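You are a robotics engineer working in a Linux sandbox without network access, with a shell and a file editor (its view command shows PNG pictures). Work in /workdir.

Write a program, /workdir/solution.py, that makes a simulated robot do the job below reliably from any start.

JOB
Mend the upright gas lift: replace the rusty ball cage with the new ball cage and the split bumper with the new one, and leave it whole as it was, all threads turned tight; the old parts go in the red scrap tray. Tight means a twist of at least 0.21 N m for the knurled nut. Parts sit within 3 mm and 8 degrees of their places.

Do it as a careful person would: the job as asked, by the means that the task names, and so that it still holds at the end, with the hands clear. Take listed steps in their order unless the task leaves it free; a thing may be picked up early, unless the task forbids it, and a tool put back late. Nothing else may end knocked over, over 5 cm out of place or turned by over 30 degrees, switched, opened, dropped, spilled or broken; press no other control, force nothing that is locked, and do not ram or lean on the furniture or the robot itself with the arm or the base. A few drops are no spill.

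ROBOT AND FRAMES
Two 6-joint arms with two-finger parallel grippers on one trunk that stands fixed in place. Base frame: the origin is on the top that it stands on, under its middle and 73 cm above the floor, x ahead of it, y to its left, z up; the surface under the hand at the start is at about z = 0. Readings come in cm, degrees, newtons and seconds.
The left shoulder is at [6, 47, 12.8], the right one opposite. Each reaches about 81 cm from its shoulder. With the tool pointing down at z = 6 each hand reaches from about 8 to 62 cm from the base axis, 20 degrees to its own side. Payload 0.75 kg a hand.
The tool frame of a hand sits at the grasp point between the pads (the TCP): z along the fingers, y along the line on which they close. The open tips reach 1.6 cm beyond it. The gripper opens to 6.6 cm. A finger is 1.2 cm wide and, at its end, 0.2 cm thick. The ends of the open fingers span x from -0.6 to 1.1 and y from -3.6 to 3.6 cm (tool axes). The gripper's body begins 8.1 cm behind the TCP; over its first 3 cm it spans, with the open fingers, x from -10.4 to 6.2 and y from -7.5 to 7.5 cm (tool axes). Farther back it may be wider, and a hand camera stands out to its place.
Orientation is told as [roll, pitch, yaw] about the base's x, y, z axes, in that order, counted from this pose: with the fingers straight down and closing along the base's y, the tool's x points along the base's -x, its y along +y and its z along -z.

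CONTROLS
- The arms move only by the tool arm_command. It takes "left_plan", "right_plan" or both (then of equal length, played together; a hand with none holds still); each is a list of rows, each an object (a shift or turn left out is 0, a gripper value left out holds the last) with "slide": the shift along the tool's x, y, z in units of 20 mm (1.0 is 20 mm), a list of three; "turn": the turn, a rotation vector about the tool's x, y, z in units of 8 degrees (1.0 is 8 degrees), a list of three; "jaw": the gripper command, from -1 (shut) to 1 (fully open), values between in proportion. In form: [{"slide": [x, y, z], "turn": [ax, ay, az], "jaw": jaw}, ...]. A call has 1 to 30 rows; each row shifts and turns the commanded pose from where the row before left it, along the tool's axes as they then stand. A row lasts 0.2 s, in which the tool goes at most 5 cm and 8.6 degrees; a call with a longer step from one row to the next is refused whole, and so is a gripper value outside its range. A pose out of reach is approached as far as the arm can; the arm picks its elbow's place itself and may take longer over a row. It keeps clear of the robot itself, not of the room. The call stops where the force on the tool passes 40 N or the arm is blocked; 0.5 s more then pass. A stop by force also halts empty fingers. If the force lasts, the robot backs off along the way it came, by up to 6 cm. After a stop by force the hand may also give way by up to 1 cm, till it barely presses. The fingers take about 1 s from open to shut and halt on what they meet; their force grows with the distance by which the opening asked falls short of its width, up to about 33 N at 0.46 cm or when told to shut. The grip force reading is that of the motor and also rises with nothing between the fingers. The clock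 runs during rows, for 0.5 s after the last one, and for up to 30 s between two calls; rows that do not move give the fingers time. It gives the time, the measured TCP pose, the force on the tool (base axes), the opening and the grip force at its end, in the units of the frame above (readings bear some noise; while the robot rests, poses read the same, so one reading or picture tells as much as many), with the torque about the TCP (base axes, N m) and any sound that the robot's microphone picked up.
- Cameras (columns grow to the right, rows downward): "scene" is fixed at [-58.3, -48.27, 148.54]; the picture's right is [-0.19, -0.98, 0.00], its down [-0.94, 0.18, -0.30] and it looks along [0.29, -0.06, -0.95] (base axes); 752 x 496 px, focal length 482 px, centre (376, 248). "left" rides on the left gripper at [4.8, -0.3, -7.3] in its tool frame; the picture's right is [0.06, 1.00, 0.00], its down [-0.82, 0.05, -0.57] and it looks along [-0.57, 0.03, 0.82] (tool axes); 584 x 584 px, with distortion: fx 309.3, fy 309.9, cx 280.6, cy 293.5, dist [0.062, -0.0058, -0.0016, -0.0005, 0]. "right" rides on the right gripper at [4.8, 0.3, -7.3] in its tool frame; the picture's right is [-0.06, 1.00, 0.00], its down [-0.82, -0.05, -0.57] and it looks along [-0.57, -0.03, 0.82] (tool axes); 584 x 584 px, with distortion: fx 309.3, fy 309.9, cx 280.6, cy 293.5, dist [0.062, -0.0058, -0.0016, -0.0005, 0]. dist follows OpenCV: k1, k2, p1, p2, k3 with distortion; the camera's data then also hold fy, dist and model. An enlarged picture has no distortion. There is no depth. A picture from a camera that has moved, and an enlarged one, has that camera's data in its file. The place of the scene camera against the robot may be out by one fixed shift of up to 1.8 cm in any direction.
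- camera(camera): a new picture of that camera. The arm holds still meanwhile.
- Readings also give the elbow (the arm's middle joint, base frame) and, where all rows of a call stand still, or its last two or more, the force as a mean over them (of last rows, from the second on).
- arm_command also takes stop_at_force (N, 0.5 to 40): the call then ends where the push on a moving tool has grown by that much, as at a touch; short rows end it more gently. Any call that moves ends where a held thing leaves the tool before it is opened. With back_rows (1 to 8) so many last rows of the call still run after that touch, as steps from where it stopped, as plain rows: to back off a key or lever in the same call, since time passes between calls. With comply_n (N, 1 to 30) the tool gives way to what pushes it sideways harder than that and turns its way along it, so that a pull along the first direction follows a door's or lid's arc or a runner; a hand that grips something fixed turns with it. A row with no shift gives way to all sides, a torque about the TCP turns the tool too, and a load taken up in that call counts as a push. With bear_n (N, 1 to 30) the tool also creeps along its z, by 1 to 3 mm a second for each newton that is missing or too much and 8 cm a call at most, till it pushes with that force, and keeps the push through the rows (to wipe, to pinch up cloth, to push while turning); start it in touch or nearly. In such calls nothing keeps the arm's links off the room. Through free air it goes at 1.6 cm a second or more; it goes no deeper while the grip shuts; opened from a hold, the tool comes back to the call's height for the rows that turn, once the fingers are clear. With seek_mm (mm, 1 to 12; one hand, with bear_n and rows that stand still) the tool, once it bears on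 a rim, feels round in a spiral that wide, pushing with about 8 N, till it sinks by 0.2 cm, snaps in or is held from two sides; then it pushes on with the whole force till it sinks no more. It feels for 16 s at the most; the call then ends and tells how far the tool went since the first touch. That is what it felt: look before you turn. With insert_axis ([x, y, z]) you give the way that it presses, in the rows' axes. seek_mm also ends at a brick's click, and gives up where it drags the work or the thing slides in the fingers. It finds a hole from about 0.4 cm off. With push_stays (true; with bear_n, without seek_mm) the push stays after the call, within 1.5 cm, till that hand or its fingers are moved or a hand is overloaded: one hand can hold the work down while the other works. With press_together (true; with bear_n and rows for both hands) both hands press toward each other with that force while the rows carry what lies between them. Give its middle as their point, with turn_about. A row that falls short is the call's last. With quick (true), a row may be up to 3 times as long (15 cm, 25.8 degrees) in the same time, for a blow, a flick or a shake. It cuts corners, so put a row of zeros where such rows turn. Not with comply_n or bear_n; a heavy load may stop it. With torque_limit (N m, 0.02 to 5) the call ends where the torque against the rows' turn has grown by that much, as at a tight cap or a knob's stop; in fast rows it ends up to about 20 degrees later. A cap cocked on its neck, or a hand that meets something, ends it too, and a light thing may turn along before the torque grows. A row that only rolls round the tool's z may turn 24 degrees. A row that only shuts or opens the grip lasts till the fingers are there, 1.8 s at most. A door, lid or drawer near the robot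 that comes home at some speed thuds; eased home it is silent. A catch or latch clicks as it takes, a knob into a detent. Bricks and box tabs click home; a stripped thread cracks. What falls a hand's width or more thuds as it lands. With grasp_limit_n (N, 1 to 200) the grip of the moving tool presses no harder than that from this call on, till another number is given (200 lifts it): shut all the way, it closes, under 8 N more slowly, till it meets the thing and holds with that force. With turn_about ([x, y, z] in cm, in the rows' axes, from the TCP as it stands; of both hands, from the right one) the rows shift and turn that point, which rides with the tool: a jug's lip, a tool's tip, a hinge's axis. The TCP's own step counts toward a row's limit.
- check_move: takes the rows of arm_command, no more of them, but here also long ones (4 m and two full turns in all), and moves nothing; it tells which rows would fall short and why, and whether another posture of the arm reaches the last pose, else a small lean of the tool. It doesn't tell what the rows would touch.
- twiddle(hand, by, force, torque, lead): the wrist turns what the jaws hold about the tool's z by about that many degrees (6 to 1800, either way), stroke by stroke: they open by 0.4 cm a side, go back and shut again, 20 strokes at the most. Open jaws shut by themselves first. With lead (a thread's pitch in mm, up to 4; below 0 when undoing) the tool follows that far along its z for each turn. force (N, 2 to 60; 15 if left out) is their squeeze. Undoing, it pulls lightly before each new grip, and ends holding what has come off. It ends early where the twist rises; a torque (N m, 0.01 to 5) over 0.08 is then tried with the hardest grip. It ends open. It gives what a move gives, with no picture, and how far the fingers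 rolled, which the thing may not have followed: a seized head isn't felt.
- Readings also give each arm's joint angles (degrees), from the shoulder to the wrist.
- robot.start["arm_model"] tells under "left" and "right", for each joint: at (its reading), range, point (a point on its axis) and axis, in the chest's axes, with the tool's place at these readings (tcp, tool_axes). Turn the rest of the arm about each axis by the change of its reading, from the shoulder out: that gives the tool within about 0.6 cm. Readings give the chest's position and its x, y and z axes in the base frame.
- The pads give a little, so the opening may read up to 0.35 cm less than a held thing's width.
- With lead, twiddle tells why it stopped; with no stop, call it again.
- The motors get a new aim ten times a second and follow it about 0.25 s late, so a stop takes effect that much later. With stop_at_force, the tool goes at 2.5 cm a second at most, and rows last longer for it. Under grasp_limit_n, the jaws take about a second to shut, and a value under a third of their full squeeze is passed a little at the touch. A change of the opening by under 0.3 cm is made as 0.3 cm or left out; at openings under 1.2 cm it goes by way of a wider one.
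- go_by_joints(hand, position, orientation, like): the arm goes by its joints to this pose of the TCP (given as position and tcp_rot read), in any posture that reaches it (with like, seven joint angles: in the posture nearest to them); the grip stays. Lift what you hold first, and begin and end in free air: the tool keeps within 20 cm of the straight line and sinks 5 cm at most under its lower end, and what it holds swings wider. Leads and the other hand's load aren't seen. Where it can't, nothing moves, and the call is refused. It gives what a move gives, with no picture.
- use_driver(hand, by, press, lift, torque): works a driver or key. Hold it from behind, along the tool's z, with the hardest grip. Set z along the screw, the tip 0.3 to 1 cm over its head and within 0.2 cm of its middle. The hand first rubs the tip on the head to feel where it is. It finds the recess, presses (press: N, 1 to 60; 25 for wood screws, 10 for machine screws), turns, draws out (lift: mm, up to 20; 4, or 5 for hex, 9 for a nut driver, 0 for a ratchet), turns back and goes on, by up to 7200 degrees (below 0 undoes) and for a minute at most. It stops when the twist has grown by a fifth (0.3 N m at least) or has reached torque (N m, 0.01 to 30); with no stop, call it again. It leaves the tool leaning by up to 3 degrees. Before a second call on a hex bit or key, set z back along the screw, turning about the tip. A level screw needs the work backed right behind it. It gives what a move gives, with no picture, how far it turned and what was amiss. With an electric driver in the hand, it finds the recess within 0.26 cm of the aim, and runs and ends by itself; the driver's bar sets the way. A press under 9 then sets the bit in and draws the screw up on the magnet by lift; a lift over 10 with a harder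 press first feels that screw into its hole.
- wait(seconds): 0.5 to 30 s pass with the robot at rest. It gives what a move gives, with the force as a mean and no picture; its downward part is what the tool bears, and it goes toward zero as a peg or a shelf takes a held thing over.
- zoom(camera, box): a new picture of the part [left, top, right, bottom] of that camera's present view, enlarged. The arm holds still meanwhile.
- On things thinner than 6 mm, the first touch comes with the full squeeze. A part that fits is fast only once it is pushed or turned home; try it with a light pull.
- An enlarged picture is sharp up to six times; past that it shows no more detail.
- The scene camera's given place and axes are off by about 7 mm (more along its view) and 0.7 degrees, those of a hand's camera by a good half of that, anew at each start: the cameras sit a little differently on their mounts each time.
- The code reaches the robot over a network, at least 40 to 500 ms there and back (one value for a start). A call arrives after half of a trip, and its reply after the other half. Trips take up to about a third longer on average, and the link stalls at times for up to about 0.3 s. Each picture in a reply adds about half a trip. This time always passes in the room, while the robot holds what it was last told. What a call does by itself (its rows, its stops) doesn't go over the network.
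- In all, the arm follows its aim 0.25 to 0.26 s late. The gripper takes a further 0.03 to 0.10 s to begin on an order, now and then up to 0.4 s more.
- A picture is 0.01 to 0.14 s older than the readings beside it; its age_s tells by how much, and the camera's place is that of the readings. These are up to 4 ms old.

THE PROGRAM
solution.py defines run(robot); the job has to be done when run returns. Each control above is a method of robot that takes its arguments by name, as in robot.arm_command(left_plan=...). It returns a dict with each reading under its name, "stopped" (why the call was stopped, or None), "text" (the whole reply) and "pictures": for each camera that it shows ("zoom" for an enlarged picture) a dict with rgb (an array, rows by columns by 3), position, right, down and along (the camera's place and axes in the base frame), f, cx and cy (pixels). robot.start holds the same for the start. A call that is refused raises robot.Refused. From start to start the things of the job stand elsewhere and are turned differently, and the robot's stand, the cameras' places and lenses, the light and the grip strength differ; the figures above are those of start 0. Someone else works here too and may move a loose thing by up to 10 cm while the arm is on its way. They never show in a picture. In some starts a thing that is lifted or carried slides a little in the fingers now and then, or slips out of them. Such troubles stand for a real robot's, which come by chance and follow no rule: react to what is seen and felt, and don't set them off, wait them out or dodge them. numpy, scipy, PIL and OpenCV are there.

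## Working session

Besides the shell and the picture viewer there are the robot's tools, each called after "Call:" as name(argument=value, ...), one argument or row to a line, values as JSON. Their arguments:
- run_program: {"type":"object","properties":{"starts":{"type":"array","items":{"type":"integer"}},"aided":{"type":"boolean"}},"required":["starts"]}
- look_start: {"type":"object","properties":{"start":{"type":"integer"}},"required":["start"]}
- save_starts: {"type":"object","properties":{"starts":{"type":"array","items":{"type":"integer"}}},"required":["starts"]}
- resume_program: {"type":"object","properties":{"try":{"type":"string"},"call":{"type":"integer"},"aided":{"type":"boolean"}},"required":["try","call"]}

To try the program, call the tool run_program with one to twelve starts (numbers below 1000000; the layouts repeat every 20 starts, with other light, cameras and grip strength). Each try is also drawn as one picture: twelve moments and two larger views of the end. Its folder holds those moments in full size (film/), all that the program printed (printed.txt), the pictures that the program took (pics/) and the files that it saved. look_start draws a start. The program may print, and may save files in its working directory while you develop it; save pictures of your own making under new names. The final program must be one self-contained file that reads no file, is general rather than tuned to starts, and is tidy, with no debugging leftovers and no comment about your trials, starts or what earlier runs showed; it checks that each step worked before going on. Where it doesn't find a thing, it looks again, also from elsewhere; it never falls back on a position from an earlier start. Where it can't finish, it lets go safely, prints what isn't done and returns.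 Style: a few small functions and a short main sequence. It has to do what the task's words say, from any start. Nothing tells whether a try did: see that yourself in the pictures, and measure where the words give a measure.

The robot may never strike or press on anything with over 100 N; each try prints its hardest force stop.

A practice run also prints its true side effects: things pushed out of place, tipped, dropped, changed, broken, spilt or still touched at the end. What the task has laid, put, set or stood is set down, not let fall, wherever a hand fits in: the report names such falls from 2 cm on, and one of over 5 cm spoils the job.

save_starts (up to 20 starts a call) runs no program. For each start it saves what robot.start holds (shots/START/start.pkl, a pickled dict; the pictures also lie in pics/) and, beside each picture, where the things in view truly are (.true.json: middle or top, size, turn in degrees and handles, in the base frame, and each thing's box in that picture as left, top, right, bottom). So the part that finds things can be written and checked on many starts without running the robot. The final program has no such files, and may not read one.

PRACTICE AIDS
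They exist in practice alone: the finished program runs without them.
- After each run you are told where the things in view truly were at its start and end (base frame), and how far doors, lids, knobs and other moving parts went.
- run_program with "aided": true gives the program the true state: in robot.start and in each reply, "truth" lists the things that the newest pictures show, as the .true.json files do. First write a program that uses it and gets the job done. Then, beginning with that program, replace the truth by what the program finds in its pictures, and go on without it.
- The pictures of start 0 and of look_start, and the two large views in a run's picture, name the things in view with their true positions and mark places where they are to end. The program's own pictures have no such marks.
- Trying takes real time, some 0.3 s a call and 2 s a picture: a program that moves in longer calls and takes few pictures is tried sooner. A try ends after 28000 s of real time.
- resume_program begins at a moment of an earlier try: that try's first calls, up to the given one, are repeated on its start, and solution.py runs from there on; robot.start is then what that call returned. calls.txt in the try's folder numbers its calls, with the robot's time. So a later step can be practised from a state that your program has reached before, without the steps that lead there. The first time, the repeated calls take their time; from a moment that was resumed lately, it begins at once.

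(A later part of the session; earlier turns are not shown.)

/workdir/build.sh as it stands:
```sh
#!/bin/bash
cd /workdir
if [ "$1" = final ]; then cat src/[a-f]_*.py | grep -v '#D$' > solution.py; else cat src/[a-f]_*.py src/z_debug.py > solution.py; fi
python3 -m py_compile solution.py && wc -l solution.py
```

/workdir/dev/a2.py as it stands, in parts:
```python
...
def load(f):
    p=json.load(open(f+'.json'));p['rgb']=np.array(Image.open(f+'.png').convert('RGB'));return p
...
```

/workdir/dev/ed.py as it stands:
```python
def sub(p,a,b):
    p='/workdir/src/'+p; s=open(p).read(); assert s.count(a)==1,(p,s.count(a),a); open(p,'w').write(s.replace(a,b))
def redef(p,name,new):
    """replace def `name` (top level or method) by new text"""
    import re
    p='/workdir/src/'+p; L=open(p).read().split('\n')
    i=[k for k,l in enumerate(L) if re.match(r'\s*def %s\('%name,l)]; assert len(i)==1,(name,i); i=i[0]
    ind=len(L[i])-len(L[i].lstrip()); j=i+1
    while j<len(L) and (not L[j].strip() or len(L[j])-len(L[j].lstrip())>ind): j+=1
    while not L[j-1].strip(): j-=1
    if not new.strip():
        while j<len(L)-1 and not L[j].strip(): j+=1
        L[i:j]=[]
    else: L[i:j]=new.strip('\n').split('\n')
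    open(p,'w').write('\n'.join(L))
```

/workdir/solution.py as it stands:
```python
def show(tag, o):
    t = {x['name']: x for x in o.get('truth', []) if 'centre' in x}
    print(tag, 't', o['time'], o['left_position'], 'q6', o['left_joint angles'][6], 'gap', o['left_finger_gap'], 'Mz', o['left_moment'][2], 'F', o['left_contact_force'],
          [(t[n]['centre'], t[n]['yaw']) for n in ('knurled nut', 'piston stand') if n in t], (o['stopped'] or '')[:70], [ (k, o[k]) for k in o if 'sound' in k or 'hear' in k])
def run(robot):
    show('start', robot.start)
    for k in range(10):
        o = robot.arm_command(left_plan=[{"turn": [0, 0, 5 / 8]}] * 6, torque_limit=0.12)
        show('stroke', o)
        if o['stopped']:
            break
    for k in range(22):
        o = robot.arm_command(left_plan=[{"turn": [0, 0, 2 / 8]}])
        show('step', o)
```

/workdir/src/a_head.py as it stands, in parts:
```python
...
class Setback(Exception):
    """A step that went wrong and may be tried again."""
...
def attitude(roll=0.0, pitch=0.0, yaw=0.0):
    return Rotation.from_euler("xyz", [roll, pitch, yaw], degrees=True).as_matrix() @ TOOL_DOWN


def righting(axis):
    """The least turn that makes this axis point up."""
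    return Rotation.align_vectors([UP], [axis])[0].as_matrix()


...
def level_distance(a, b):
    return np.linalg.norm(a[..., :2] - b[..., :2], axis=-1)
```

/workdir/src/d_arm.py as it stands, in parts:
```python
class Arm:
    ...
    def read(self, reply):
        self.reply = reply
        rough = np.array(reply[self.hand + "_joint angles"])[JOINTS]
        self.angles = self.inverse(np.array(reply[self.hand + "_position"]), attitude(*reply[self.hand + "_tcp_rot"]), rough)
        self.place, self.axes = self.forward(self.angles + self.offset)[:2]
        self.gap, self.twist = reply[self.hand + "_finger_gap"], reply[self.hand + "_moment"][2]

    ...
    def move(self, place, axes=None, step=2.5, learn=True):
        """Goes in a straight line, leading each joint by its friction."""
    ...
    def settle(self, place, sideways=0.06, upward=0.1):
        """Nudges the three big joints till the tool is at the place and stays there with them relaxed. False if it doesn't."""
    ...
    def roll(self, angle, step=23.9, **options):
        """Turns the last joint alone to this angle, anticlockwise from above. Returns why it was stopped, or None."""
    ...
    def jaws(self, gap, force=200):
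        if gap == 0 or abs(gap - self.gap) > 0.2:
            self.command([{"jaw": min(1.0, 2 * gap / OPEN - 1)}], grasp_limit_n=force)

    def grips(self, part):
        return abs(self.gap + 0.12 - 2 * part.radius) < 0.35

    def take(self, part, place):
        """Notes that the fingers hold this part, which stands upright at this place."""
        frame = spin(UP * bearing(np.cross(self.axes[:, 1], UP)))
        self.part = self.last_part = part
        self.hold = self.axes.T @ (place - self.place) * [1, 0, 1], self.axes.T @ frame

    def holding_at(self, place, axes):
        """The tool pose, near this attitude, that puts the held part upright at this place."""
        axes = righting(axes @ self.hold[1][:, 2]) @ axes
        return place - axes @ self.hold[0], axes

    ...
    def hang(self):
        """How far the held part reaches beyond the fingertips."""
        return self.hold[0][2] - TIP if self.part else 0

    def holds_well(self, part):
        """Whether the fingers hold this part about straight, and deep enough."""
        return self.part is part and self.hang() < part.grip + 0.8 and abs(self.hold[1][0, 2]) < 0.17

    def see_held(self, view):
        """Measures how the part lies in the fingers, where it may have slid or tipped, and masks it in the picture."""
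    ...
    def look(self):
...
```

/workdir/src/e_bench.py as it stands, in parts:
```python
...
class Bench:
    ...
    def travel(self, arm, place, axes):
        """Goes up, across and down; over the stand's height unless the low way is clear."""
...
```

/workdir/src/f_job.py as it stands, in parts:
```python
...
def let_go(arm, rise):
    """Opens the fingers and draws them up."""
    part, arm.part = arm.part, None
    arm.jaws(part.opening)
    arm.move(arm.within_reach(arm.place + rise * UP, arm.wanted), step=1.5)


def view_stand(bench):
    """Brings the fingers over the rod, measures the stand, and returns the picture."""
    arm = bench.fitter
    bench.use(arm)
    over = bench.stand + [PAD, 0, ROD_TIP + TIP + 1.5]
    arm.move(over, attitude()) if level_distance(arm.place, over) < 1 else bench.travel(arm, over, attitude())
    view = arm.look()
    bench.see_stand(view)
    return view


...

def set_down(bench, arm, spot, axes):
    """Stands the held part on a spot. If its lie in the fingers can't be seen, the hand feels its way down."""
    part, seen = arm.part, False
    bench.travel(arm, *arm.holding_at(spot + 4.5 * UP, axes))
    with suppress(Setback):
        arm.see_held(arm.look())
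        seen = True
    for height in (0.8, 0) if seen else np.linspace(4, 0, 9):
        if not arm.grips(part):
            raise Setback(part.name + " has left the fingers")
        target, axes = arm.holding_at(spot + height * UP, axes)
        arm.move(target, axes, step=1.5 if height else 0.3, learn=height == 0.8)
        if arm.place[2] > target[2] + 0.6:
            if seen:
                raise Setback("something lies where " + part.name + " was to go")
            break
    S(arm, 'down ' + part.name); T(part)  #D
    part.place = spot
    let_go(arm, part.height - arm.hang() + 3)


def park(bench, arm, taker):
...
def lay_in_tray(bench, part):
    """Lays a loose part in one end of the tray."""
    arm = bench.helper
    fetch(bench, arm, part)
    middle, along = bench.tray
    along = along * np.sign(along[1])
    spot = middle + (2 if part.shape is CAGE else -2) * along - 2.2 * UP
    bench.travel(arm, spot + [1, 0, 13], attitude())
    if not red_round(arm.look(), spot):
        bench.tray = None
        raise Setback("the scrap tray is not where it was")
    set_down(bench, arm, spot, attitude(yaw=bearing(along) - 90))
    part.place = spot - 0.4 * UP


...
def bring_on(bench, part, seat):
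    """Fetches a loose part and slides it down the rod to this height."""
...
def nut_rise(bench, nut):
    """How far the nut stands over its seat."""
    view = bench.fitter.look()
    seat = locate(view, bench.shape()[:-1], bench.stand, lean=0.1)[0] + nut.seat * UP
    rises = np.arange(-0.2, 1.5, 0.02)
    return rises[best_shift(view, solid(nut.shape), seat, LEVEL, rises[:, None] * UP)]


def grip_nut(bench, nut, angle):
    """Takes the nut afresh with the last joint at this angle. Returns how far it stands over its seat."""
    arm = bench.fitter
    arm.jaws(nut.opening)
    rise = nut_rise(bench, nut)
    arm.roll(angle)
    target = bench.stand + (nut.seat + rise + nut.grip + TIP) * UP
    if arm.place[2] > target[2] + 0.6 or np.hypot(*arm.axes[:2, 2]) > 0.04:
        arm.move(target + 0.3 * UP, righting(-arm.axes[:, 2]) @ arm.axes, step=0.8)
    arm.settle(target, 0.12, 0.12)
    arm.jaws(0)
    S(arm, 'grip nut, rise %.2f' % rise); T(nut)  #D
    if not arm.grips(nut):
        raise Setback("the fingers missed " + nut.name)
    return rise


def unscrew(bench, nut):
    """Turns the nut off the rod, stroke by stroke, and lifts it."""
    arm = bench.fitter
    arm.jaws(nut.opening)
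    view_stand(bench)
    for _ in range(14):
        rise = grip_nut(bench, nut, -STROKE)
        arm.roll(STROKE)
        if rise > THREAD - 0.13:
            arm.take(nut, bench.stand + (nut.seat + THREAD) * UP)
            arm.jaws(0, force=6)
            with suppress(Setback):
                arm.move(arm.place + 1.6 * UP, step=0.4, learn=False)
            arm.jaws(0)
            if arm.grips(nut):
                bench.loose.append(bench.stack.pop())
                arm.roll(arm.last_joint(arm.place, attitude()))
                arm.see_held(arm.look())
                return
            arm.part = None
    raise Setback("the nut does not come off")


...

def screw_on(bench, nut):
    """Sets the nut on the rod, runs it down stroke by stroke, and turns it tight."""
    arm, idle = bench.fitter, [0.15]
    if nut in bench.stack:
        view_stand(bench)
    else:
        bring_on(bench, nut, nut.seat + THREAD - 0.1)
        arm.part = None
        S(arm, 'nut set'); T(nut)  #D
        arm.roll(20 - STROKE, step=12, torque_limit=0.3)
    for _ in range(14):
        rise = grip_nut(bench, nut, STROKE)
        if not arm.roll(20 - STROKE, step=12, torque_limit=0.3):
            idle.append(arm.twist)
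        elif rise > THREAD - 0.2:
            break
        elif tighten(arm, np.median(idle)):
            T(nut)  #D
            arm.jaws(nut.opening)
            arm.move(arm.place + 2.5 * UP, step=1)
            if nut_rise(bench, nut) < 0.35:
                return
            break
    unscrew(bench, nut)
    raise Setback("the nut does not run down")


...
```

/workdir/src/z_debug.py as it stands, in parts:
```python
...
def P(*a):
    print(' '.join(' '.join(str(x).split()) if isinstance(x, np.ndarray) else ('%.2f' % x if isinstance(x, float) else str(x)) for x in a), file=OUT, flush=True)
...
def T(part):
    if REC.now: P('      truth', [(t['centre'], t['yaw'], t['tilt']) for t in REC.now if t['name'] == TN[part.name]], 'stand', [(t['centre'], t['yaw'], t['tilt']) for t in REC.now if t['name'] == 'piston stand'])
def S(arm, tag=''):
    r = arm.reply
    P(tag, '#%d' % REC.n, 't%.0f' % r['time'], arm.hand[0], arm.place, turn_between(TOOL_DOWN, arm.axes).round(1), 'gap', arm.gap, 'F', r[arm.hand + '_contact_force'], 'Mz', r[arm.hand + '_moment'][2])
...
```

```bash
cd /workdir && python3 - <<'EOF'
import pickle
L=pickle.load(open('runs/020_start17/log.pkl','rb'))
for i in range(192,210):
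    n,k,o=L[i]
    print(i,n,len(k.get('right_plan',[])),o.get('right_position'),o.get('right_tcp_rot'),o.get('right_contact_force'),[(t['centre'],t['tilt']) for t in o.get('truth',[]) if 'rusty' in t['name']])
EOF
grep -h -A1 "^down the \(rusty\|split\).* r \[" runs/020_*/out.txt | cut -c1-150 | paste - - - | cut -c1-230
```

```text
192 arm_command 7 [22.7, -0.75, 14.71] [0.2, -3.6, 2.0] [0.3, 1.4, -4.9] [([22.7, -1.8, 13.7], 0)]
193 arm_command 10 [38.45, -1.77, 14.91] [0.1, -3.2, 1.4] [-11.5, -14.1, -5.2] [([38.4, -2.6, 13.9], 1)]
194 camera 0 None None None [([38.4, -2.6, 13.9], 1)]
195 arm_command 2 [37.78, -1.98, 14.67] [-1.0, -2.4, 1.0] [12.3, 17.6, 3.5] [([37.7, -2.8, 13.6], 1)]
196 arm_command 6 [37.93, -2.07, 7.43] [-1.2, -2.1, 1.9] [5.1, 9.2, 1.0] [([37.8, -2.9, 6.4], 1)]
197 camera 0 None None None [([37.8, -2.9, 6.4], 1)]
198 arm_command 6 [38.02, -1.97, 4.75] [-0.5, -2.6, 2.1] [1.1, 0.9, 2.3] [([37.9, -2.8, 3.7], 1)]
199 arm_command 6 [38.08, -1.79, 6.99] [-0.7, -2.5, 1.9] [-1.9, -1.9, -4.5] [([38.0, -2.6, 5.9], 1)]
200 arm_command 7 [37.88, -1.96, 14.76] [-0.8, -2.2, 1.0] [-5.3, -9.1, -2.6] [([37.8, -2.8, 13.7], 1)]
201 arm_command 2 [38.62, -1.98, 14.64] [-0.4, -3.4, 1.4] [8.7, 14.2, 1.8] [([38.6, -2.8, 13.6], 0)]
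202 camera 0 None None None [([38.6, -2.8, 13.6], 0)]
203 arm_command 2 [37.85, -2.03, 14.2] [-1.4, -2.2, 1.0] [13.5, 17.5, 3.8] [([37.8, -2.9, 13.2], 1)]
204 arm_command 6 [37.93, -1.97, 7.36] [-1.1, -2.2, 2.0] [3.0, 4.5, 1.4] [([37.8, -2.8, 6.3], 1)]
205 camera 0 None None None [([37.8, -2.8, 6.3], 1)]
206 arm_command 6 [37.97, -1.95, 4.33] [-0.8, -2.4, 2.5] [0.1, 1.4, 3.1] [([37.8, -2.8, 3.3], 1)]
207 arm_command 7 [37.78, -2.19, 3.13] [-1.3, -2.0, 2.3] [-5.8, -7.9, 0.8] [([37.6, -3.0, 2.1], 2)]
208 arm_command 1 [37.86, -2.1, 3.14] [-1.0, -2.2, 2.2] [3.7, 2.3, 1.9] [([37.6, -3.0, 2.0], 0)]
209 arm_command 6 [37.83, -2.0, 6.35] [-1.3, -1.9, 1.9] [0.5, 2.4, -5.1] [([37.6, -3.0, 2.0], 0)]
down the rusty ball cage #186 t290 r [38.57 -3.3 3.93] [-0. 0.5 0.1] gap 2.49 F [0.0, 0.7, 3.5] Mz -0.07	      truth [([38.1, -2.8, 2.9], -90.0, 1)] stand [([30.5, 14.0, 10.3], -90.0, 0)]	--
down the split bumper #258 t408 r [38.36 -7.29 4.07] [-0.2 -0.1 -0. ] gap 2.20 F [2.5, 3.4, 2.0] Mz -0.06	      truth [([37.9, -6.8, 3.1], -109.0, 0)] stand [([30.5, 14.0, 10.3], -90.0, 0)]	--
down the rusty ball cage #202 t299 r [38.7 -8.32 3.72] [-0.2 1.1 0. ] gap 2.48 F [-1.3, -0.9, 2.8] Mz 0.02	      truth [([38.1, -8.1, 2.3], -90.0, 1)] stand [([30.5, 9.0, 10.3], -90.0, 0)]	--
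down the split bumper #281 t417 r [ 38.74 -12.17 3.98] [-0.3 1.2 -0.3] gap 2.20 F [0.5, 1.1, 3.7] Mz -0.05	      truth [([38.1, -11.9, 2.9], 67.0, 0)] stand [([30.5, 9.0, 10.3], -90.0, 0)]	--
down the rusty ball cage #197 t320 r [38.55 -8.07 3.76] [ 0.2 1.3 -0.1] gap 2.48 F [1.7, 1.5, 2.1] Mz 0.11	      truth [([37.9, -8.0, 2.5], -90.0, 1)] stand [([30.5, 9.0, 10.3], -90.0, 0)]	--
down the split bumper #269 t437 r [ 38.43 -12.12 4.31] [ 0. -0.8 -0.2] gap 2.32 F [0.1, -0.2, 3.3] Mz 0.12	      truth [([37.8, -12.1, 3.1], -92.0, 1)] stand [([30.5, 9.0, 10.3], -90.0, 0)]	--
down the rusty ball cage #187 t294 r [38.23 -2.68 3.58] [ 0.1 1. -0.1] gap 2.48 F [3.5, 4.6, 2.6] Mz 0.12	      truth [([37.8, -2.7, 2.5], -90.0, 1)] stand [([30.5, 14.0, 10.3], -90.0, 0)]	--
down the split bumper #258 t406 r [38.11 -6.7 3.81] [-0.3 0.3 -0.1] gap 2.37 F [1.9, 2.2, 3.3] Mz 0.10	      truth [([37.7, -6.7, 2.8], -91.0, 1)] stand [([30.5, 14.0, 10.3], -90.0, 0)]	--
down the rusty ball cage #192 t294 r [38.44 -7.94 3.48] [-0. 1.4 0.1] gap 2.44 F [-2.8, -2.2, 1.8] Mz -0.10	      truth [([37.9, -7.8, 2.3], -80.0, 1)] stand [([30.5, 9.0, 10.3], -90.0, 0)]	--
down the split bumper #261 t402 r [ 38.44 -12.06 3.99] [-0.1 -0. 0. ] gap 2.33 F [-0.6, -1.0, 1.9] Mz 0.03	      truth [([38.0, -12.0, 2.9], -91.0, 1)] stand [([30.5, 9.0, 10.3], -90.0, 0)]	--
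down the rusty ball cage #182 t310 r [37.56 -2.66 3.69] [ 0.1 1.6 -0.2] gap 2.48 F [2.5, 2.7, 3.1] Mz 0.03	      truth [([38.2, -3.0, 2.5], -90.0, 2)] stand [([30.5, 14.0, 10.3], -90.0, 0)]	--
down the split bumper #254 t432 r [37.7 -6.53 4.22] [ 0.2 -0.5 0.3] gap 2.36 F [-1.2, -1.2, 2.2] Mz 0.01	      truth [([38.2, -6.8, 3.1], -95.0, 1)] stand [([30.5, 14.0, 10.3], -90.0, 0)]	--
down the rusty ball cage #207 t348 r [37.2 -2.6 3.38] [-0.8 1.4 -0. ] gap 2.48 F [-5.8, -7.9, 0.8] Mz 0.18	      truth [([37.6, -3.0, 2.1], -92.0, 2)] stand [([30.5, 14.0, 10.3], -90.0, 0)]	--
down the split bumper #282 t476 r [37.2 -6.59 3.92] [ 0.1 -0.4 0.1] gap 2.36 F [-4.1, -6.9, 0.9] Mz 0.13	      truth [([37.7, -7.0, 2.6], -93.0, 0)] stand [([30.5, 14.0, 10.3], -90.0, 0)]	--
down the rusty ball cage #184 t290 r [38.88 -2.61 3.84] [0.1 1.1 1. ] gap 2.49 F [-0.3, 0.0, 2.4] Mz 0.04	      truth [([37.8, -2.7, 2.4], -89.0, 1)] stand [([30.5, 14.0, 10.3], -90.0, 0)]	--
down the split bumper #258 t406 r [38.8 -6.73 3.9 ] [-0.3 -0.3 0.8] gap 2.38 F [-2.6, -3.9, 1.6] Mz 0.09	      truth [([37.8, -6.8, 2.6], -90.0, 1)] stand [([30.5, 14.0, 10.3], -90.0, 0)]	--
down the rusty ball cage #186 t290 r [38.34 -2.71 4.06] [0.3 1.2 0.3] gap 2.49 F [0.9, 3.0, 3.0] Mz -0.07	      truth [([38.0, -2.8, 2.6], -89.0, 1)] stand [([30.5, 14.0, 10.3], -90.0, 0)]	--
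down the split bumper #260 t407 r [38.28 -6.86 4.36] [0.2 0.1 0. ] gap 2.32 F [0.6, 0.6, 3.3] Mz -0.04	      truth [([37.9, -7.0, 3.0], -90.0, 0)] stand [([30.5, 14.0, 10.3], -90.0, 0)]	--
down the rusty ball cage #187 t349 r [38.24 -1.77 3.66] [-0.2 1. 0.9] gap 2.33 F [1.6, 2.0, 2.5] Mz -0.12	      truth [([38.0, -3.0, 2.3], -113.0, 1)] stand [([30.5, 14.0, 10.3], -90.0, 0)]	--
down the split bumper #255 t479 r [38.19 -5.79 4.18] [-0.2 -0.1 1.1] gap 2.38 F [2.0, 2.0, 4.3] Mz -0.04	      truth [([37.9, -7.0, 2.8], -90.0, 0)] stand [([30.5, 14.0, 10.3], -90.0, 0)]	
```

```bash
cd /workdir && python3 - <<'EOF'
exec(open('/workdir/dev/ed.py').read())
redef('f_job.py','set_down','''def set_down(bench, arm, spot, axes):
    """Stands the held part on a spot. If its lie in the fingers can't be seen, the hand feels its way down."""
    part, seen = arm.part, False
    bench.travel(arm, *arm.holding_at(spot + 4.5 * UP, axes))
    with suppress(Setback):
        arm.see_held(arm.look())
        seen = True
    for height in (0.8, 0, 0) if seen else np.linspace(4, 0, 9):
        if not arm.grips(part):
            raise Setback(part.name + " has left the fingers")
        target, axes = arm.holding_at(spot + height * UP, axes)
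        if arm.place[2] > target[2] + 0.15:
            arm.move(target, axes, step=1.5 if height else 0.3, learn=seen and height > 0)
        if arm.place[2] > target[2] + 1:
            break
    S(arm, 'down ' + part.name); T(part)  #D
    if seen and arm.place[2] > target[2] + 0.55:
        raise Setback("something lies where " + part.name + " was to go")
    part.place = spot
    let_go(arm, part.height - arm.hang() + 3)
''')
sub('f_job.py','* along - 2.2 * UP','* along - 2.6 * UP')
sub('f_job.py','''    part.place = spot - 0.4 * UP
''','')
sub('f_job.py','''    over = bench.stand + [PAD, 0, ROD_TIP + TIP + 1.5]
    arm.move(over, attitude()) if level_distance(arm.place, over) < 1 else bench.travel(arm, over, attitude())
''','''    bench.travel(arm, bench.stand + [PAD, 0, ROD_TIP + TIP + 1.5], attitude())
''')
redef('f_job.py','grip_nut','''def grip_nut(bench, nut, angle, firm=False):
    """Takes the nut afresh with the last joint at this angle, and returns how far it stands over its seat.
    It is held on the wrist's axis for long strokes, or firmly in the middle of the pads for short ones."""
    arm = bench.fitter
    arm.jaws(nut.opening)
    rise = nut_rise(bench, nut)
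    arm.roll(angle)
    target = bench.stand + (nut.seat + rise + nut.grip + TIP) * UP - (PAD if firm else 0.05) * arm.axes[:, 0]
    if arm.place[2] > target[2] + 0.6 or np.hypot(*arm.axes[:2, 2]) > 0.04:
        arm.move(target + 0.3 * UP, righting(-arm.axes[:, 2]) @ arm.axes, step=0.8)
    arm.settle(target, 0.12, 0.12)
    arm.jaws(0)
    S(arm, 'grip nut, rise %.2f firm %d' % (rise, firm)); T(nut)  #D
    if not arm.grips(nut):
        raise Setback("the fingers missed " + nut.name)
    return rise


def turn_nut(bench, nut, angle, step, **options):
    """Turns the gripped nut by this angle, anticlockwise from above. Returns whether the turn was stopped."""
    arm = bench.fitter
    stopped = arm.roll(arm.side * arm.aim[5] + angle, step, **options)
    S(arm, '   turned %d' % angle)  #D
    if not arm.grips(nut) or level_distance(arm.place, bench.stand) > 0.8:
        raise Setback("the fingers slid off " + nut.name)
    return bool(stopped)


def draw_nut(bench, nut):
    """Draws the nut up with a light grip. Returns whether it came."""
    arm = bench.fitter
    arm.take(nut, bench.stand + (nut.seat + THREAD) * UP)
    arm.jaws(0, force=6)
    with suppress(Setback):
        arm.move(arm.place + 1.6 * UP, step=0.4, learn=False)
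    arm.jaws(0)
    if arm.grips(nut):
        with suppress(Setback):
            arm.see_held(arm.look())
        if arm.holds_well(nut):
            bench.loose.append(bench.stack.pop())
            return True
    arm.part = None
    return False
''')
redef('f_job.py','unscrew','''def unscrew(bench, nut):
    """Breaks the nut loose, turns it off the rod stroke by stroke, and lifts it."""
    bench.fitter.jaws(nut.opening)
    view_stand(bench)
    grip_nut(bench, nut, 0, firm=True)
    turn_nut(bench, nut, 30, step=3)
    for _ in range(14):
        rise = grip_nut(bench, nut, -STROKE)
        turn_nut(bench, nut, 2 * STROKE, step=20)
        if rise > THREAD - 0.1 and draw_nut(bench, nut):
            return
    raise Setback("the nut does not come off")
''')
redef('f_job.py','tighten','''def run_down(bench, nut, idle):
    """Turns the nut on by long strokes till it resists, noting what the twist reads while it runs free."""
    arm = bench.fitter
    for _ in range(10):
        grip_nut(bench, nut, STROKE)
        for _ in range(3):
            if turn_nut(bench, nut, -103, step=6, torque_limit=0.14) or arm.twist > np.median(idle) + 0.13:
                return
            idle.append(arm.twist)
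    raise Setback("the nut does not run down")


def tighten(bench, nut, idle):
    """Turns the nut on by short, firm strokes till it is tight. False if it runs free instead."""
    arm = bench.fitter
    for _ in range(12):
        grip_nut(bench, nut, 60, firm=True)
        for _ in range(10):
            turn_nut(bench, nut, -2.5, step=2.5)
            if arm.twist > idle + TIGHT:
                return True
        if arm.twist < idle + 0.07:
            break
    return False
''')
redef('f_job.py','screw_on','''def screw_on(bench, nut):
    """Sets the nut on the rod, runs it down, turns it tight, and sees that it sits."""
    arm, idle = bench.fitter, [0.15] * 3
    if nut in bench.stack:
        view_stand(bench)
    else:
        bring_on(bench, nut, nut.seat + THREAD - 0.1)
        arm.part = None
        S(arm, 'nut set'); T(nut)  #D
        turn_nut(bench, nut, -180, step=10, torque_limit=0.2)
    for _ in range(6):
        run_down(bench, nut, idle)
        if tighten(bench, nut, np.median(idle)):
            T(nut); P('TIGHT idle', np.median(idle))  #D
            arm.jaws(nut.opening)
            arm.move(arm.place + 2.5 * UP, step=1)
            if nut_rise(bench, nut) < 0.35:
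                return
            unscrew(bench, nut)
            break
    raise Setback("the nut does not turn tight on its seat")
''')
EOF
./build.sh; sed -n '/^def nut_rise/,/^def recover/p' src/f_job.py
```

```text
1254 solution.py
def nut_rise(bench, nut):
    """How far the nut stands over its seat."""
    view = bench.fitter.look()
    seat = locate(view, bench.shape()[:-1], bench.stand, lean=0.1)[0] + nut.seat * UP
    rises = np.arange(-0.2, 1.5, 0.02)
    return rises[best_shift(view, solid(nut.shape), seat, LEVEL, rises[:, None] * UP)]


def grip_nut(bench, nut, angle, firm=False):
    """Takes the nut afresh with the last joint at this angle, and returns how far it stands over its seat.
    It is held on the wrist's axis for long strokes, or firmly in the middle of the pads for short ones."""
    arm = bench.fitter
    arm.jaws(nut.opening)
    rise = nut_rise(bench, nut)
    arm.roll(angle)
    target = bench.stand + (nut.seat + rise + nut.grip + TIP) * UP - (PAD if firm else 0.05) * arm.axes[:, 0]
    if arm.place[2] > target[2] + 0.6 or np.hypot(*arm.axes[:2, 2]) > 0.04:
        arm.move(target + 0.3 * UP, righting(-arm.axes[:, 2]) @ arm.axes, step=0.8)
    arm.settle(target, 0.12, 0.12)
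    arm.jaws(0)
    S(arm, 'grip nut, rise %.2f firm %d' % (rise, firm)); T(nut)  #D
    if not arm.grips(nut):
        raise Setback("the fingers missed " + nut.name)
    return rise


def turn_nut(bench, nut, angle, step, **options):
    """Turns the gripped nut by this angle, anticlockwise from above. Returns whether the turn was stopped."""
    arm = bench.fitter
    stopped = arm.roll(arm.side * arm.aim[5] + angle, step, **options)
    S(arm, '   turned %d' % angle)  #D
    if not arm.grips(nut) or level_distance(arm.place, bench.stand) > 0.8:
        raise Setback("the fingers slid off " + nut.name)
    return bool(stopped)


def draw_nut(bench, nut):
    """Draws the nut up with a light grip. Returns whether it came."""
    arm = bench.fitter
    arm.take(nut, bench.stand + (nut.seat + THREAD) * UP)
    arm.jaws(0, force=6)
    with suppress(Setback):
        arm.move(arm.place + 1.6 * UP, step=0.4, learn=False)
    arm.jaws(0)
    if arm.grips(nut):
        with suppress(Setback):
            arm.see_held(arm.look())
        if arm.holds_well(nut):
            bench.loose.append(bench.stack.pop())
            return True
    arm.part = None
    return False


def unscrew(bench, nut):
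    """Breaks the nut loose, turns it off the rod stroke by stroke, and lifts it."""
    bench.fitter.jaws(nut.opening)
    view_stand(bench)
    grip_nut(bench, nut, 0, firm=True)
    turn_nut(bench, nut, 30, step=3)
    for _ in range(14):
        rise = grip_nut(bench, nut, -STROKE)
        turn_nut(bench, nut, 2 * STROKE, step=20)
        if rise > THREAD - 0.1 and draw_nut(bench, nut):
            return
    raise Setback("the nut does not come off")


def run_down(bench, nut, idle):
    """Turns the nut on by long strokes till it resists, noting what the twist reads while it runs free."""
    arm = bench.fitter
    for _ in range(10):
        grip_nut(bench, nut, STROKE)
        for _ in range(3):
            if turn_nut(bench, nut, -103, step=6, torque_limit=0.14) or arm.twist > np.median(idle) + 0.13:
                return
            idle.append(arm.twist)
    raise Setback("the nut does not run down")


def tighten(bench, nut, idle):
    """Turns the nut on by short, firm strokes till it is tight. False if it runs free instead."""
    arm = bench.fitter
    for _ in range(12):
        grip_nut(bench, nut, 60, firm=True)
        for _ in range(10):
            turn_nut(bench, nut, -2.5, step=2.5)
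            if arm.twist > idle + TIGHT:
                return True
        if arm.twist < idle + 0.07:
            break
    return False


def screw_on(bench, nut):
    """Sets the nut on the rod, runs it down, turns it tight, and sees that it sits."""
    arm, idle = bench.fitter, [0.15] * 3
    if nut in bench.stack:
        view_stand(bench)
    else:
        bring_on(bench, nut, nut.seat + THREAD - 0.1)
        arm.part = None
        S(arm, 'nut set'); T(nut)  #D
        turn_nut(bench, nut, -180, step=10, torque_limit=0.2)
    for _ in range(6):
        run_down(bench, nut, idle)
        if tighten(bench, nut, np.median(idle)):
            T(nut); P('TIGHT idle', np.median(idle))  #D
            arm.jaws(nut.opening)
            arm.move(arm.place + 2.5 * UP, step=1)
            if nut_rise(bench, nut) < 0.35:
                return
            unscrew(bench, nut)
            break
    raise Setback("the nut does not turn tight on its seat")


def recover(bench):
```

```bash
cd /workdir && python3 - <<'EOF'
exec(open('/workdir/dev/ed.py').read())
sub('f_job.py','''    """Turns the gripped nut by this angle, anticlockwise from above. Returns whether the turn was stopped."""
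    arm = bench.fitter
    stopped = arm.roll(arm.side * arm.aim[5] + angle, step, **options)
''','''    """Turns the gripped nut till the last joint is at this angle. Returns whether the turn was stopped."""
    arm = bench.fitter
    stopped = arm.roll(angle, step, **options)
''')
sub('f_job.py','turn_nut(bench, nut, 2 * STROKE, step=20)','turn_nut(bench, nut, STROKE, step=20)')
sub('f_job.py','''        for _ in range(3):
            if turn_nut(bench, nut, -103, step=6,''','''        for angle in np.linspace(STROKE, 20 - STROKE, 4)[1:]:
            if turn_nut(bench, nut, angle, step=6,''')
sub('f_job.py','''        for _ in range(10):
            turn_nut(bench, nut, -2.5, step=2.5)
''','''        for _ in range(10):
            turn_nut(bench, nut, arm.side * arm.aim[5] - 2.5, step=3)
''')
sub('f_job.py','turn_nut(bench, nut, -180, step=10, torque_limit=0.2)','turn_nut(bench, nut, 20 - STROKE, step=10, torque_limit=0.2)')
EOF
./build.sh
```

```text
1254 solution.py
```

Call:
run_program(
  starts=[16,17,20,21,22,23,24,25,26,27,28,29],
  aided=true,
)

```text
start 16: the program ran to its end; ended at 984 s after 619 calls; force stops 0; side effects: none; picture: runs/022_start16/film.png
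truly, at the start (base frame, cm): new bumper middle [26.5, -6.0, 2.9], turned -90.0 degrees; new ball cage middle [26.5, 1.0, 2.4], turned -90.0 degrees; outer tube middle [30.5, 14.0, 12.6], turned -90.0 degrees; knurled nut middle [30.5, 14.0, 18.6], turned -90.0 degrees; red scrap tray top [38.5, -5.0, 1.6], turned -90.0 degrees; piston stand middle [30.5, 14.0, 10.3], turned -90.0 degrees; red scrap tray middle [38.5, -5.0, 2.7], turned -90.0 degrees; repair kit board middle [33.5, 14.0, 1.4], turned -90.0 degrees; gas lift leaflet middle [61.4, 14.2, 13.3], turned -92.0 degrees
truly, at the end (base frame, cm): outer tube middle [30.5, 14.1, 12.6], turned -90.0 degrees; knurled nut middle [30.5, 14.0, 18.6], turned -35.0 degrees; rusty ball cage middle [38.1, -2.9, 2.0], turned -90.0 degrees; split bumper middle [38.0, -6.9, 2.5], turned -89.0 degrees; red scrap tray top [38.5, -5.0, 1.6], turned -90.0 degrees; piston stand middle [30.5, 14.0, 10.3], turned -90.0 degrees; repair kit board middle [33.5, 14.0, 1.4], turned -90.0 degrees; red scrap tray middle [38.5, -5.0, 2.7], turned -90.0 degrees

start 17: the program ran to its end; ended at 1061 s after 670 calls; force stops 0; side effects: none; picture: runs/022_start17/film.png
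truly, at the start (base frame, cm): new bumper middle [26.5, -6.0, 2.9], turned -90.0 degrees; new ball cage middle [26.5, 1.0, 2.4], turned -90.0 degrees; outer tube middle [30.5, 14.0, 12.6], turned -90.0 degrees; knurled nut middle [30.5, 14.0, 18.6], turned -90.0 degrees; red scrap tray top [38.5, -5.0, 1.6], turned -90.0 degrees; piston stand middle [30.5, 14.0, 10.3], turned -90.0 degrees; red scrap tray middle [38.5, -5.0, 2.7], turned -90.0 degrees; repair kit board middle [33.5, 14.0, 1.4], turned -90.0 degrees; gas lift leaflet middle [60.2, 14.0, 13.3], turned -90.0 degrees
truly, at the end (base frame, cm): outer tube middle [30.5, 14.0, 12.6], turned -91.0 degrees; knurled nut middle [30.5, 14.0, 18.6], turned -45.0 degrees; rusty ball cage middle [37.8, -3.0, 2.0], turned 100.0 degrees; split bumper middle [37.7, -7.0, 2.5], turned -108.0 degrees; red scrap tray top [38.5, -5.0, 1.6], turned -90.0 degrees; piston stand middle [30.5, 14.0, 10.3], turned -90.0 degrees; repair kit board middle [33.5, 14.0, 1.4], turned -90.0 degrees; red scrap tray middle [38.5, -5.0, 2.7], turned -90.0 degrees

start 20: the program ran to its end; ended at 1153 s after 729 calls; force stops 0; side effects: none; picture: runs/022_start20/film.png
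truly, at the start (base frame, cm): new bumper middle [26.5, -11.0, 2.9], turned -90.0 degrees; new ball cage middle [26.5, -4.0, 2.4], turned -90.0 degrees; outer tube middle [30.5, 9.0, 12.6], turned -90.0 degrees; knurled nut middle [30.5, 9.0, 18.6], turned -90.0 degrees; red scrap tray top [38.5, -10.0, 1.6], turned -90.0 degrees; piston stand middle [30.5, 9.0, 10.3], turned -90.0 degrees; red scrap tray middle [38.5, -10.0, 2.7], turned -90.0 degrees; repair kit board middle [33.5, 9.0, 1.4], turned -90.0 degrees; gas lift leaflet middle [61.3, 7.7, 13.3], turned -88.0 degrees
truly, at the end (base frame, cm): outer tube middle [30.4, 9.1, 12.6], turned -92.0 degrees; knurled nut middle [30.5, 9.0, 18.6], turned -43.0 degrees; rusty ball cage middle [37.9, -8.0, 2.0], turned -89.0 degrees; split bumper middle [38.0, -12.0, 2.5], turned -91.0 degrees; red scrap tray top [38.5, -10.0, 1.6], turned -90.0 degrees; piston stand middle [30.5, 9.0, 10.3], turned -91.0 degrees; red scrap tray middle [38.5, -10.0, 2.7], turned -90.0 degrees; repair kit board middle [33.5, 9.0, 1.4], turned -90.0 degrees

start 21: the program ran to its end; ended at 1090 s after 629 calls; force stops 0; side effects: none; picture: runs/022_start21/film.png
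truly, at the start (base frame, cm): new bumper middle [26.5, -6.0, 2.9], turned -90.0 degrees; new ball cage middle [26.5, 1.0, 2.4], turned -90.0 degrees; outer tube middle [30.5, 14.0, 12.6], turned -90.0 degrees; knurled nut middle [30.5, 14.0, 18.6], turned -90.0 degrees; red scrap tray top [38.5, -5.0, 1.6], turned -90.0 degrees; red scrap tray middle [38.5, -5.0, 2.7], turned -90.0 degrees; piston stand middle [30.5, 14.0, 10.3], turned -90.0 degrees; repair kit board middle [33.5, 14.0, 1.4], turned -90.0 degrees; gas lift leaflet middle [62.0, 13.5, 13.3], turned -89.0 degrees
truly, at the end (base frame, cm): outer tube middle [30.6, 14.0, 12.6], turned -96.0 degrees; knurled nut middle [30.5, 14.0, 18.6], turned -61.0 degrees; rusty ball cage middle [38.0, -3.1, 2.0], turned 78.0 degrees; split bumper middle [38.1, -6.8, 2.5], turned -92.0 degrees; red scrap tray top [38.5, -5.0, 1.6], turned -90.0 degrees; piston stand middle [30.5, 14.0, 10.3], turned -91.0 degrees; repair kit board middle [33.5, 14.0, 1.4], turned -90.0 degrees; red scrap tray middle [38.5, -5.0, 2.7], turned -90.0 degrees

start 22: the program ran to its end; ended at 917 s after 640 calls; force stops 0; side effects: none; picture: runs/022_start22/film.png
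truly, at the start (base frame, cm): new bumper middle [26.5, -6.0, 2.9], turned -90.0 degrees; new ball cage middle [26.5, 1.0, 2.4], turned -90.0 degrees; outer tube middle [30.5, 14.0, 12.6], turned -90.0 degrees; knurled nut middle [30.5, 14.0, 18.6], turned -90.0 degrees; red scrap tray top [35.8, -4.1, 1.6], turned -99.0 degrees; piston stand middle [30.5, 14.0, 10.3], turned -90.0 degrees; red scrap tray middle [35.8, -4.1, 2.7], turned -99.0 degrees; repair kit board middle [33.5, 14.0, 1.4], turned -90.0 degrees; gas lift leaflet middle [60.7, 15.9, 13.3], turned -90.0 degrees
truly, at the end (base frame, cm): outer tube middle [30.4, 14.0, 12.6], turned -91.0 degrees; knurled nut middle [30.4, 14.1, 18.6], turned -71.0 degrees; rusty ball cage middle [35.6, -1.9, 2.0], turned -99.0 degrees; split bumper middle [35.0, -5.8, 2.5], turned -99.0 degrees; red scrap tray top [35.8, -4.1, 1.6], turned -99.0 degrees; piston stand middle [30.4, 14.1, 10.3], turned -91.0 degrees; repair kit board middle [33.5, 14.0, 1.4], turned -90.0 degrees; red scrap tray middle [35.8, -4.1, 2.7], turned -99.0 degrees

start 23: the program ran to its end; ended at 908 s after 647 calls; force stops 0; side effects: none; picture: runs/022_start23/film.png
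truly, at the start (base frame, cm): new bumper middle [26.5, -6.0, 2.9], turned -90.0 degrees; new ball cage middle [26.5, 1.0, 2.4], turned -90.0 degrees; outer tube middle [30.5, 14.0, 12.6], turned -90.0 degrees; knurled nut middle [30.5, 14.0, 18.6], turned -90.0 degrees; red scrap tray top [38.5, -5.0, 1.6], turned -90.0 degrees; piston stand middle [30.5, 14.0, 10.3], turned -90.0 degrees; red scrap tray middle [38.5, -5.0, 2.7], turned -90.0 degrees; repair kit board middle [33.5, 14.0, 1.4], turned -90.0 degrees; gas lift leaflet middle [60.2, 15.8, 13.3], turned -92.0 degrees
truly, at the end (base frame, cm): outer tube middle [30.5, 14.1, 12.6], turned -89.0 degrees; knurled nut middle [30.5, 14.1, 18.6], turned -49.0 degrees; rusty ball cage middle [38.1, -2.5, 2.0], turned -93.0 degrees; split bumper middle [37.9, -6.8, 2.5], turned -94.0 degrees; red scrap tray top [38.5, -5.0, 1.6], turned -90.0 degrees; piston stand middle [30.5, 14.1, 10.3], turned -90.0 degrees; repair kit board middle [33.5, 14.0, 1.4], turned -90.0 degrees; red scrap tray middle [38.5, -5.0, 2.7], turned -90.0 degrees

start 24: the program ran to its end; ended at 940 s after 643 calls; force stops 0; side effects: none; picture: runs/022_start24/film.png
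truly, at the start (base frame, cm): new bumper middle [26.5, -6.0, 2.9], turned -90.0 degrees; new ball cage middle [26.5, 1.0, 2.4], turned -90.0 degrees; outer tube middle [30.5, 14.0, 12.6], turned -90.0 degrees; knurled nut middle [30.5, 14.0, 18.6], turned -90.0 degrees; red scrap tray top [38.5, -5.0, 1.6], turned -90.0 degrees; piston stand middle [30.5, 14.0, 10.3], turned -90.0 degrees; repair kit board middle [33.5, 14.0, 1.4], turned -90.0 degrees; red scrap tray middle [38.5, -5.0, 2.7], turned -90.0 degrees; gas lift leaflet middle [60.8, 12.8, 13.3], turned -89.0 degrees
truly, at the end (base frame, cm): outer tube middle [30.5, 14.0, 12.6], turned -92.0 degrees; knurled nut middle [30.4, 14.0, 18.6], turned -51.0 degrees; rusty ball cage middle [38.0, -2.9, 2.0], turned -90.0 degrees; split bumper middle [37.9, -6.9, 2.5], turned -88.0 degrees; red scrap tray top [38.4, -5.2, 1.6], turned -90.0 degrees; piston stand middle [30.4, 14.0, 10.3], turned -91.0 degrees; repair kit board middle [33.5, 14.0, 1.4], turned -90.0 degrees; red scrap tray middle [38.4, -5.2, 2.7], turned -90.0 degrees

start 25: the program ran to its end; ended at 863 s after 611 calls; force stops 0; side effects: none; picture: runs/022_start25/film.png
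truly, at the start (base frame, cm): new bumper middle [26.5, -6.0, 2.9], turned -90.0 degrees; new ball cage middle [26.5, 1.0, 2.4], turned -90.0 degrees; outer tube middle [30.5, 14.0, 12.6], turned -90.0 degrees; knurled nut middle [30.5, 14.0, 18.6], turned -90.0 degrees; red scrap tray top [38.5, -5.0, 1.6], turned -90.0 degrees; piston stand middle [30.5, 14.0, 10.3], turned -90.0 degrees; red scrap tray middle [38.5, -5.0, 2.7], turned -90.0 degrees; repair kit board middle [33.5, 14.0, 1.4], turned -90.0 degrees; gas lift leaflet middle [60.9, 14.9, 13.3], turned -91.0 degrees
truly, at the end (base frame, cm): outer tube middle [30.5, 14.0, 12.6], turned -91.0 degrees; knurled nut middle [30.5, 14.0, 18.6], turned -57.0 degrees; rusty ball cage middle [38.0, -2.7, 2.0], turned -89.0 degrees; split bumper middle [38.0, -6.8, 2.5], turned -90.0 degrees; red scrap tray top [38.5, -5.0, 1.6], turned -90.0 degrees; piston stand middle [30.5, 14.0, 10.3], turned -90.0 degrees; repair kit board middle [33.5, 14.0, 1.4], turned -90.0 degrees; red scrap tray middle [38.5, -5.0, 2.7], turned -90.0 degrees

start 26: the program ran to its end; ended at 1134 s after 629 calls; force stops 0; side effects: none; picture: runs/022_start26/film.png
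truly, at the start (base frame, cm): new bumper middle [26.5, -6.0, 2.9], turned -90.0 degrees; new ball cage middle [26.5, 1.0, 2.4], turned -90.0 degrees; outer tube middle [30.5, 14.0, 12.6], turned -90.0 degrees; knurled nut middle [30.5, 14.0, 18.6], turned -90.0 degrees; red scrap tray top [38.5, -5.0, 1.6], turned -90.0 degrees; piston stand middle [30.5, 14.0, 10.3], turned -90.0 degrees; repair kit board middle [33.5, 14.0, 1.4], turned -90.0 degrees; red scrap tray middle [38.5, -5.0, 2.7], turned -90.0 degrees; gas lift leaflet middle [61.0, 9.1, 13.3], turned -88.0 degrees
truly, at the end (base frame, cm): outer tube middle [30.5, 14.1, 12.6], turned -90.0 degrees; knurled nut middle [30.4, 14.1, 18.6], turned -34.0 degrees; rusty ball cage middle [37.9, -2.4, 2.0], turned -89.0 degrees; split bumper middle [37.8, -6.8, 2.5], turned -89.0 degrees; red scrap tray top [38.4, -4.7, 1.6], turned -90.0 degrees; piston stand middle [30.4, 14.1, 10.3], turned -90.0 degrees; repair kit board middle [33.5, 14.0, 1.4], turned -90.0 degrees; red scrap tray middle [38.4, -4.7, 2.7], turned -90.0 degrees

start 27: the program ran to its end; ended at 978 s after 664 calls; force stops 0; side effects: none; picture: runs/022_start27/film.png
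truly, at the start (base frame, cm): new bumper middle [26.5, -6.0, 2.9], turned -90.0 degrees; new ball cage middle [26.5, 1.0, 2.4], turned -90.0 degrees; outer tube middle [30.5, 14.0, 12.6], turned -90.0 degrees; knurled nut middle [30.5, 14.0, 18.6], turned -90.0 degrees; red scrap tray top [38.5, -5.0, 1.6], turned -90.0 degrees; red scrap tray middle [38.5, -5.0, 2.7], turned -90.0 degrees; piston stand middle [30.5, 14.0, 10.3], turned -90.0 degrees; repair kit board middle [33.5, 14.0, 1.4], turned -90.0 degrees; gas lift leaflet middle [61.9, 14.9, 13.3], turned -90.0 degrees
truly, at the end (base frame, cm): outer tube middle [30.5, 14.1, 12.6], turned -94.0 degrees; knurled nut middle [30.5, 14.0, 18.6], turned -30.0 degrees; rusty ball cage middle [38.0, -2.7, 2.0], turned -90.0 degrees; split bumper middle [37.9, -6.8, 2.5], turned -91.0 degrees; red scrap tray top [38.5, -5.0, 1.6], turned -90.0 degrees; piston stand middle [30.5, 14.0, 10.3], turned -90.0 degrees; repair kit board middle [33.5, 14.0, 1.4], turned -90.0 degrees; red scrap tray middle [38.5, -5.0, 2.7], turned -90.0 degrees

start 28: the program ran to its end; ended at 1012 s after 633 calls; force stops 0; side effects: none; picture: runs/022_start28/film.png
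truly, at the start (base frame, cm): new bumper middle [26.5, -6.0, 2.9], turned -90.0 degrees; new ball cage middle [26.5, 1.0, 2.4], turned -90.0 degrees; outer tube middle [30.5, 14.0, 12.6], turned -90.0 degrees; knurled nut middle [30.5, 14.0, 18.6], turned -90.0 degrees; red scrap tray top [38.5, -5.0, 1.6], turned -90.0 degrees; piston stand middle [30.5, 14.0, 10.3], turned -90.0 degrees; red scrap tray middle [38.5, -5.0, 2.7], turned -90.0 degrees; repair kit board middle [33.5, 14.0, 1.4], turned -90.0 degrees; gas lift leaflet middle [60.4, 13.0, 13.3], turned -88.0 degrees
truly, at the end (base frame, cm): outer tube middle [30.6, 14.0, 12.6], turned -98.0 degrees; knurled nut middle [30.5, 14.0, 18.6], turned -62.0 degrees; rusty ball cage middle [38.1, -2.7, 2.0], turned 102.0 degrees; split bumper middle [38.0, -6.8, 2.5], turned -90.0 degrees; red scrap tray top [38.5, -4.9, 1.6], turned -90.0 degrees; piston stand middle [30.5, 14.0, 10.3], turned -90.0 degrees; repair kit board middle [33.5, 14.0, 1.4], turned -90.0 degrees; red scrap tray middle [38.5, -4.9, 2.7], turned -90.0 degrees

start 29: the program ran to its end; ended at 994 s after 639 calls; force stops 0; side effects: none; picture: runs/022_start29/film.png
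truly, at the start (base frame, cm): new bumper middle [26.5, -6.0, 2.9], turned -90.0 degrees; new ball cage middle [26.5, 1.0, 2.4], turned -90.0 degrees; outer tube middle [30.5, 14.0, 12.6], turned -90.0 degrees; knurled nut middle [30.5, 14.0, 18.6], turned -90.0 degrees; red scrap tray top [38.5, -5.0, 1.6], turned -90.0 degrees; red scrap tray middle [38.5, -5.0, 2.7], turned -90.0 degrees; piston stand middle [30.5, 14.0, 10.3], turned -90.0 degrees; repair kit board middle [33.5, 14.0, 1.4], turned -90.0 degrees; gas lift leaflet middle [60.7, 12.7, 13.3], turned -90.0 degrees
truly, at the end (base frame, cm): outer tube middle [30.5, 14.0, 12.6], turned -91.0 degrees; knurled nut middle [30.5, 14.0, 18.6], turned -43.0 degrees; rusty ball cage middle [37.6, -2.8, 2.0], turned -90.0 degrees; split bumper middle [37.4, -6.8, 2.5], turned -91.0 degrees; red scrap tray top [38.5, -5.0, 1.6], turned -90.0 degrees; piston stand middle [30.5, 14.0, 10.3], turned -90.0 degrees; repair kit board middle [33.5, 14.0, 1.4], turned -90.0 degrees; red scrap tray middle [38.5, -5.0, 2.7], turned -90.0 degrees
```

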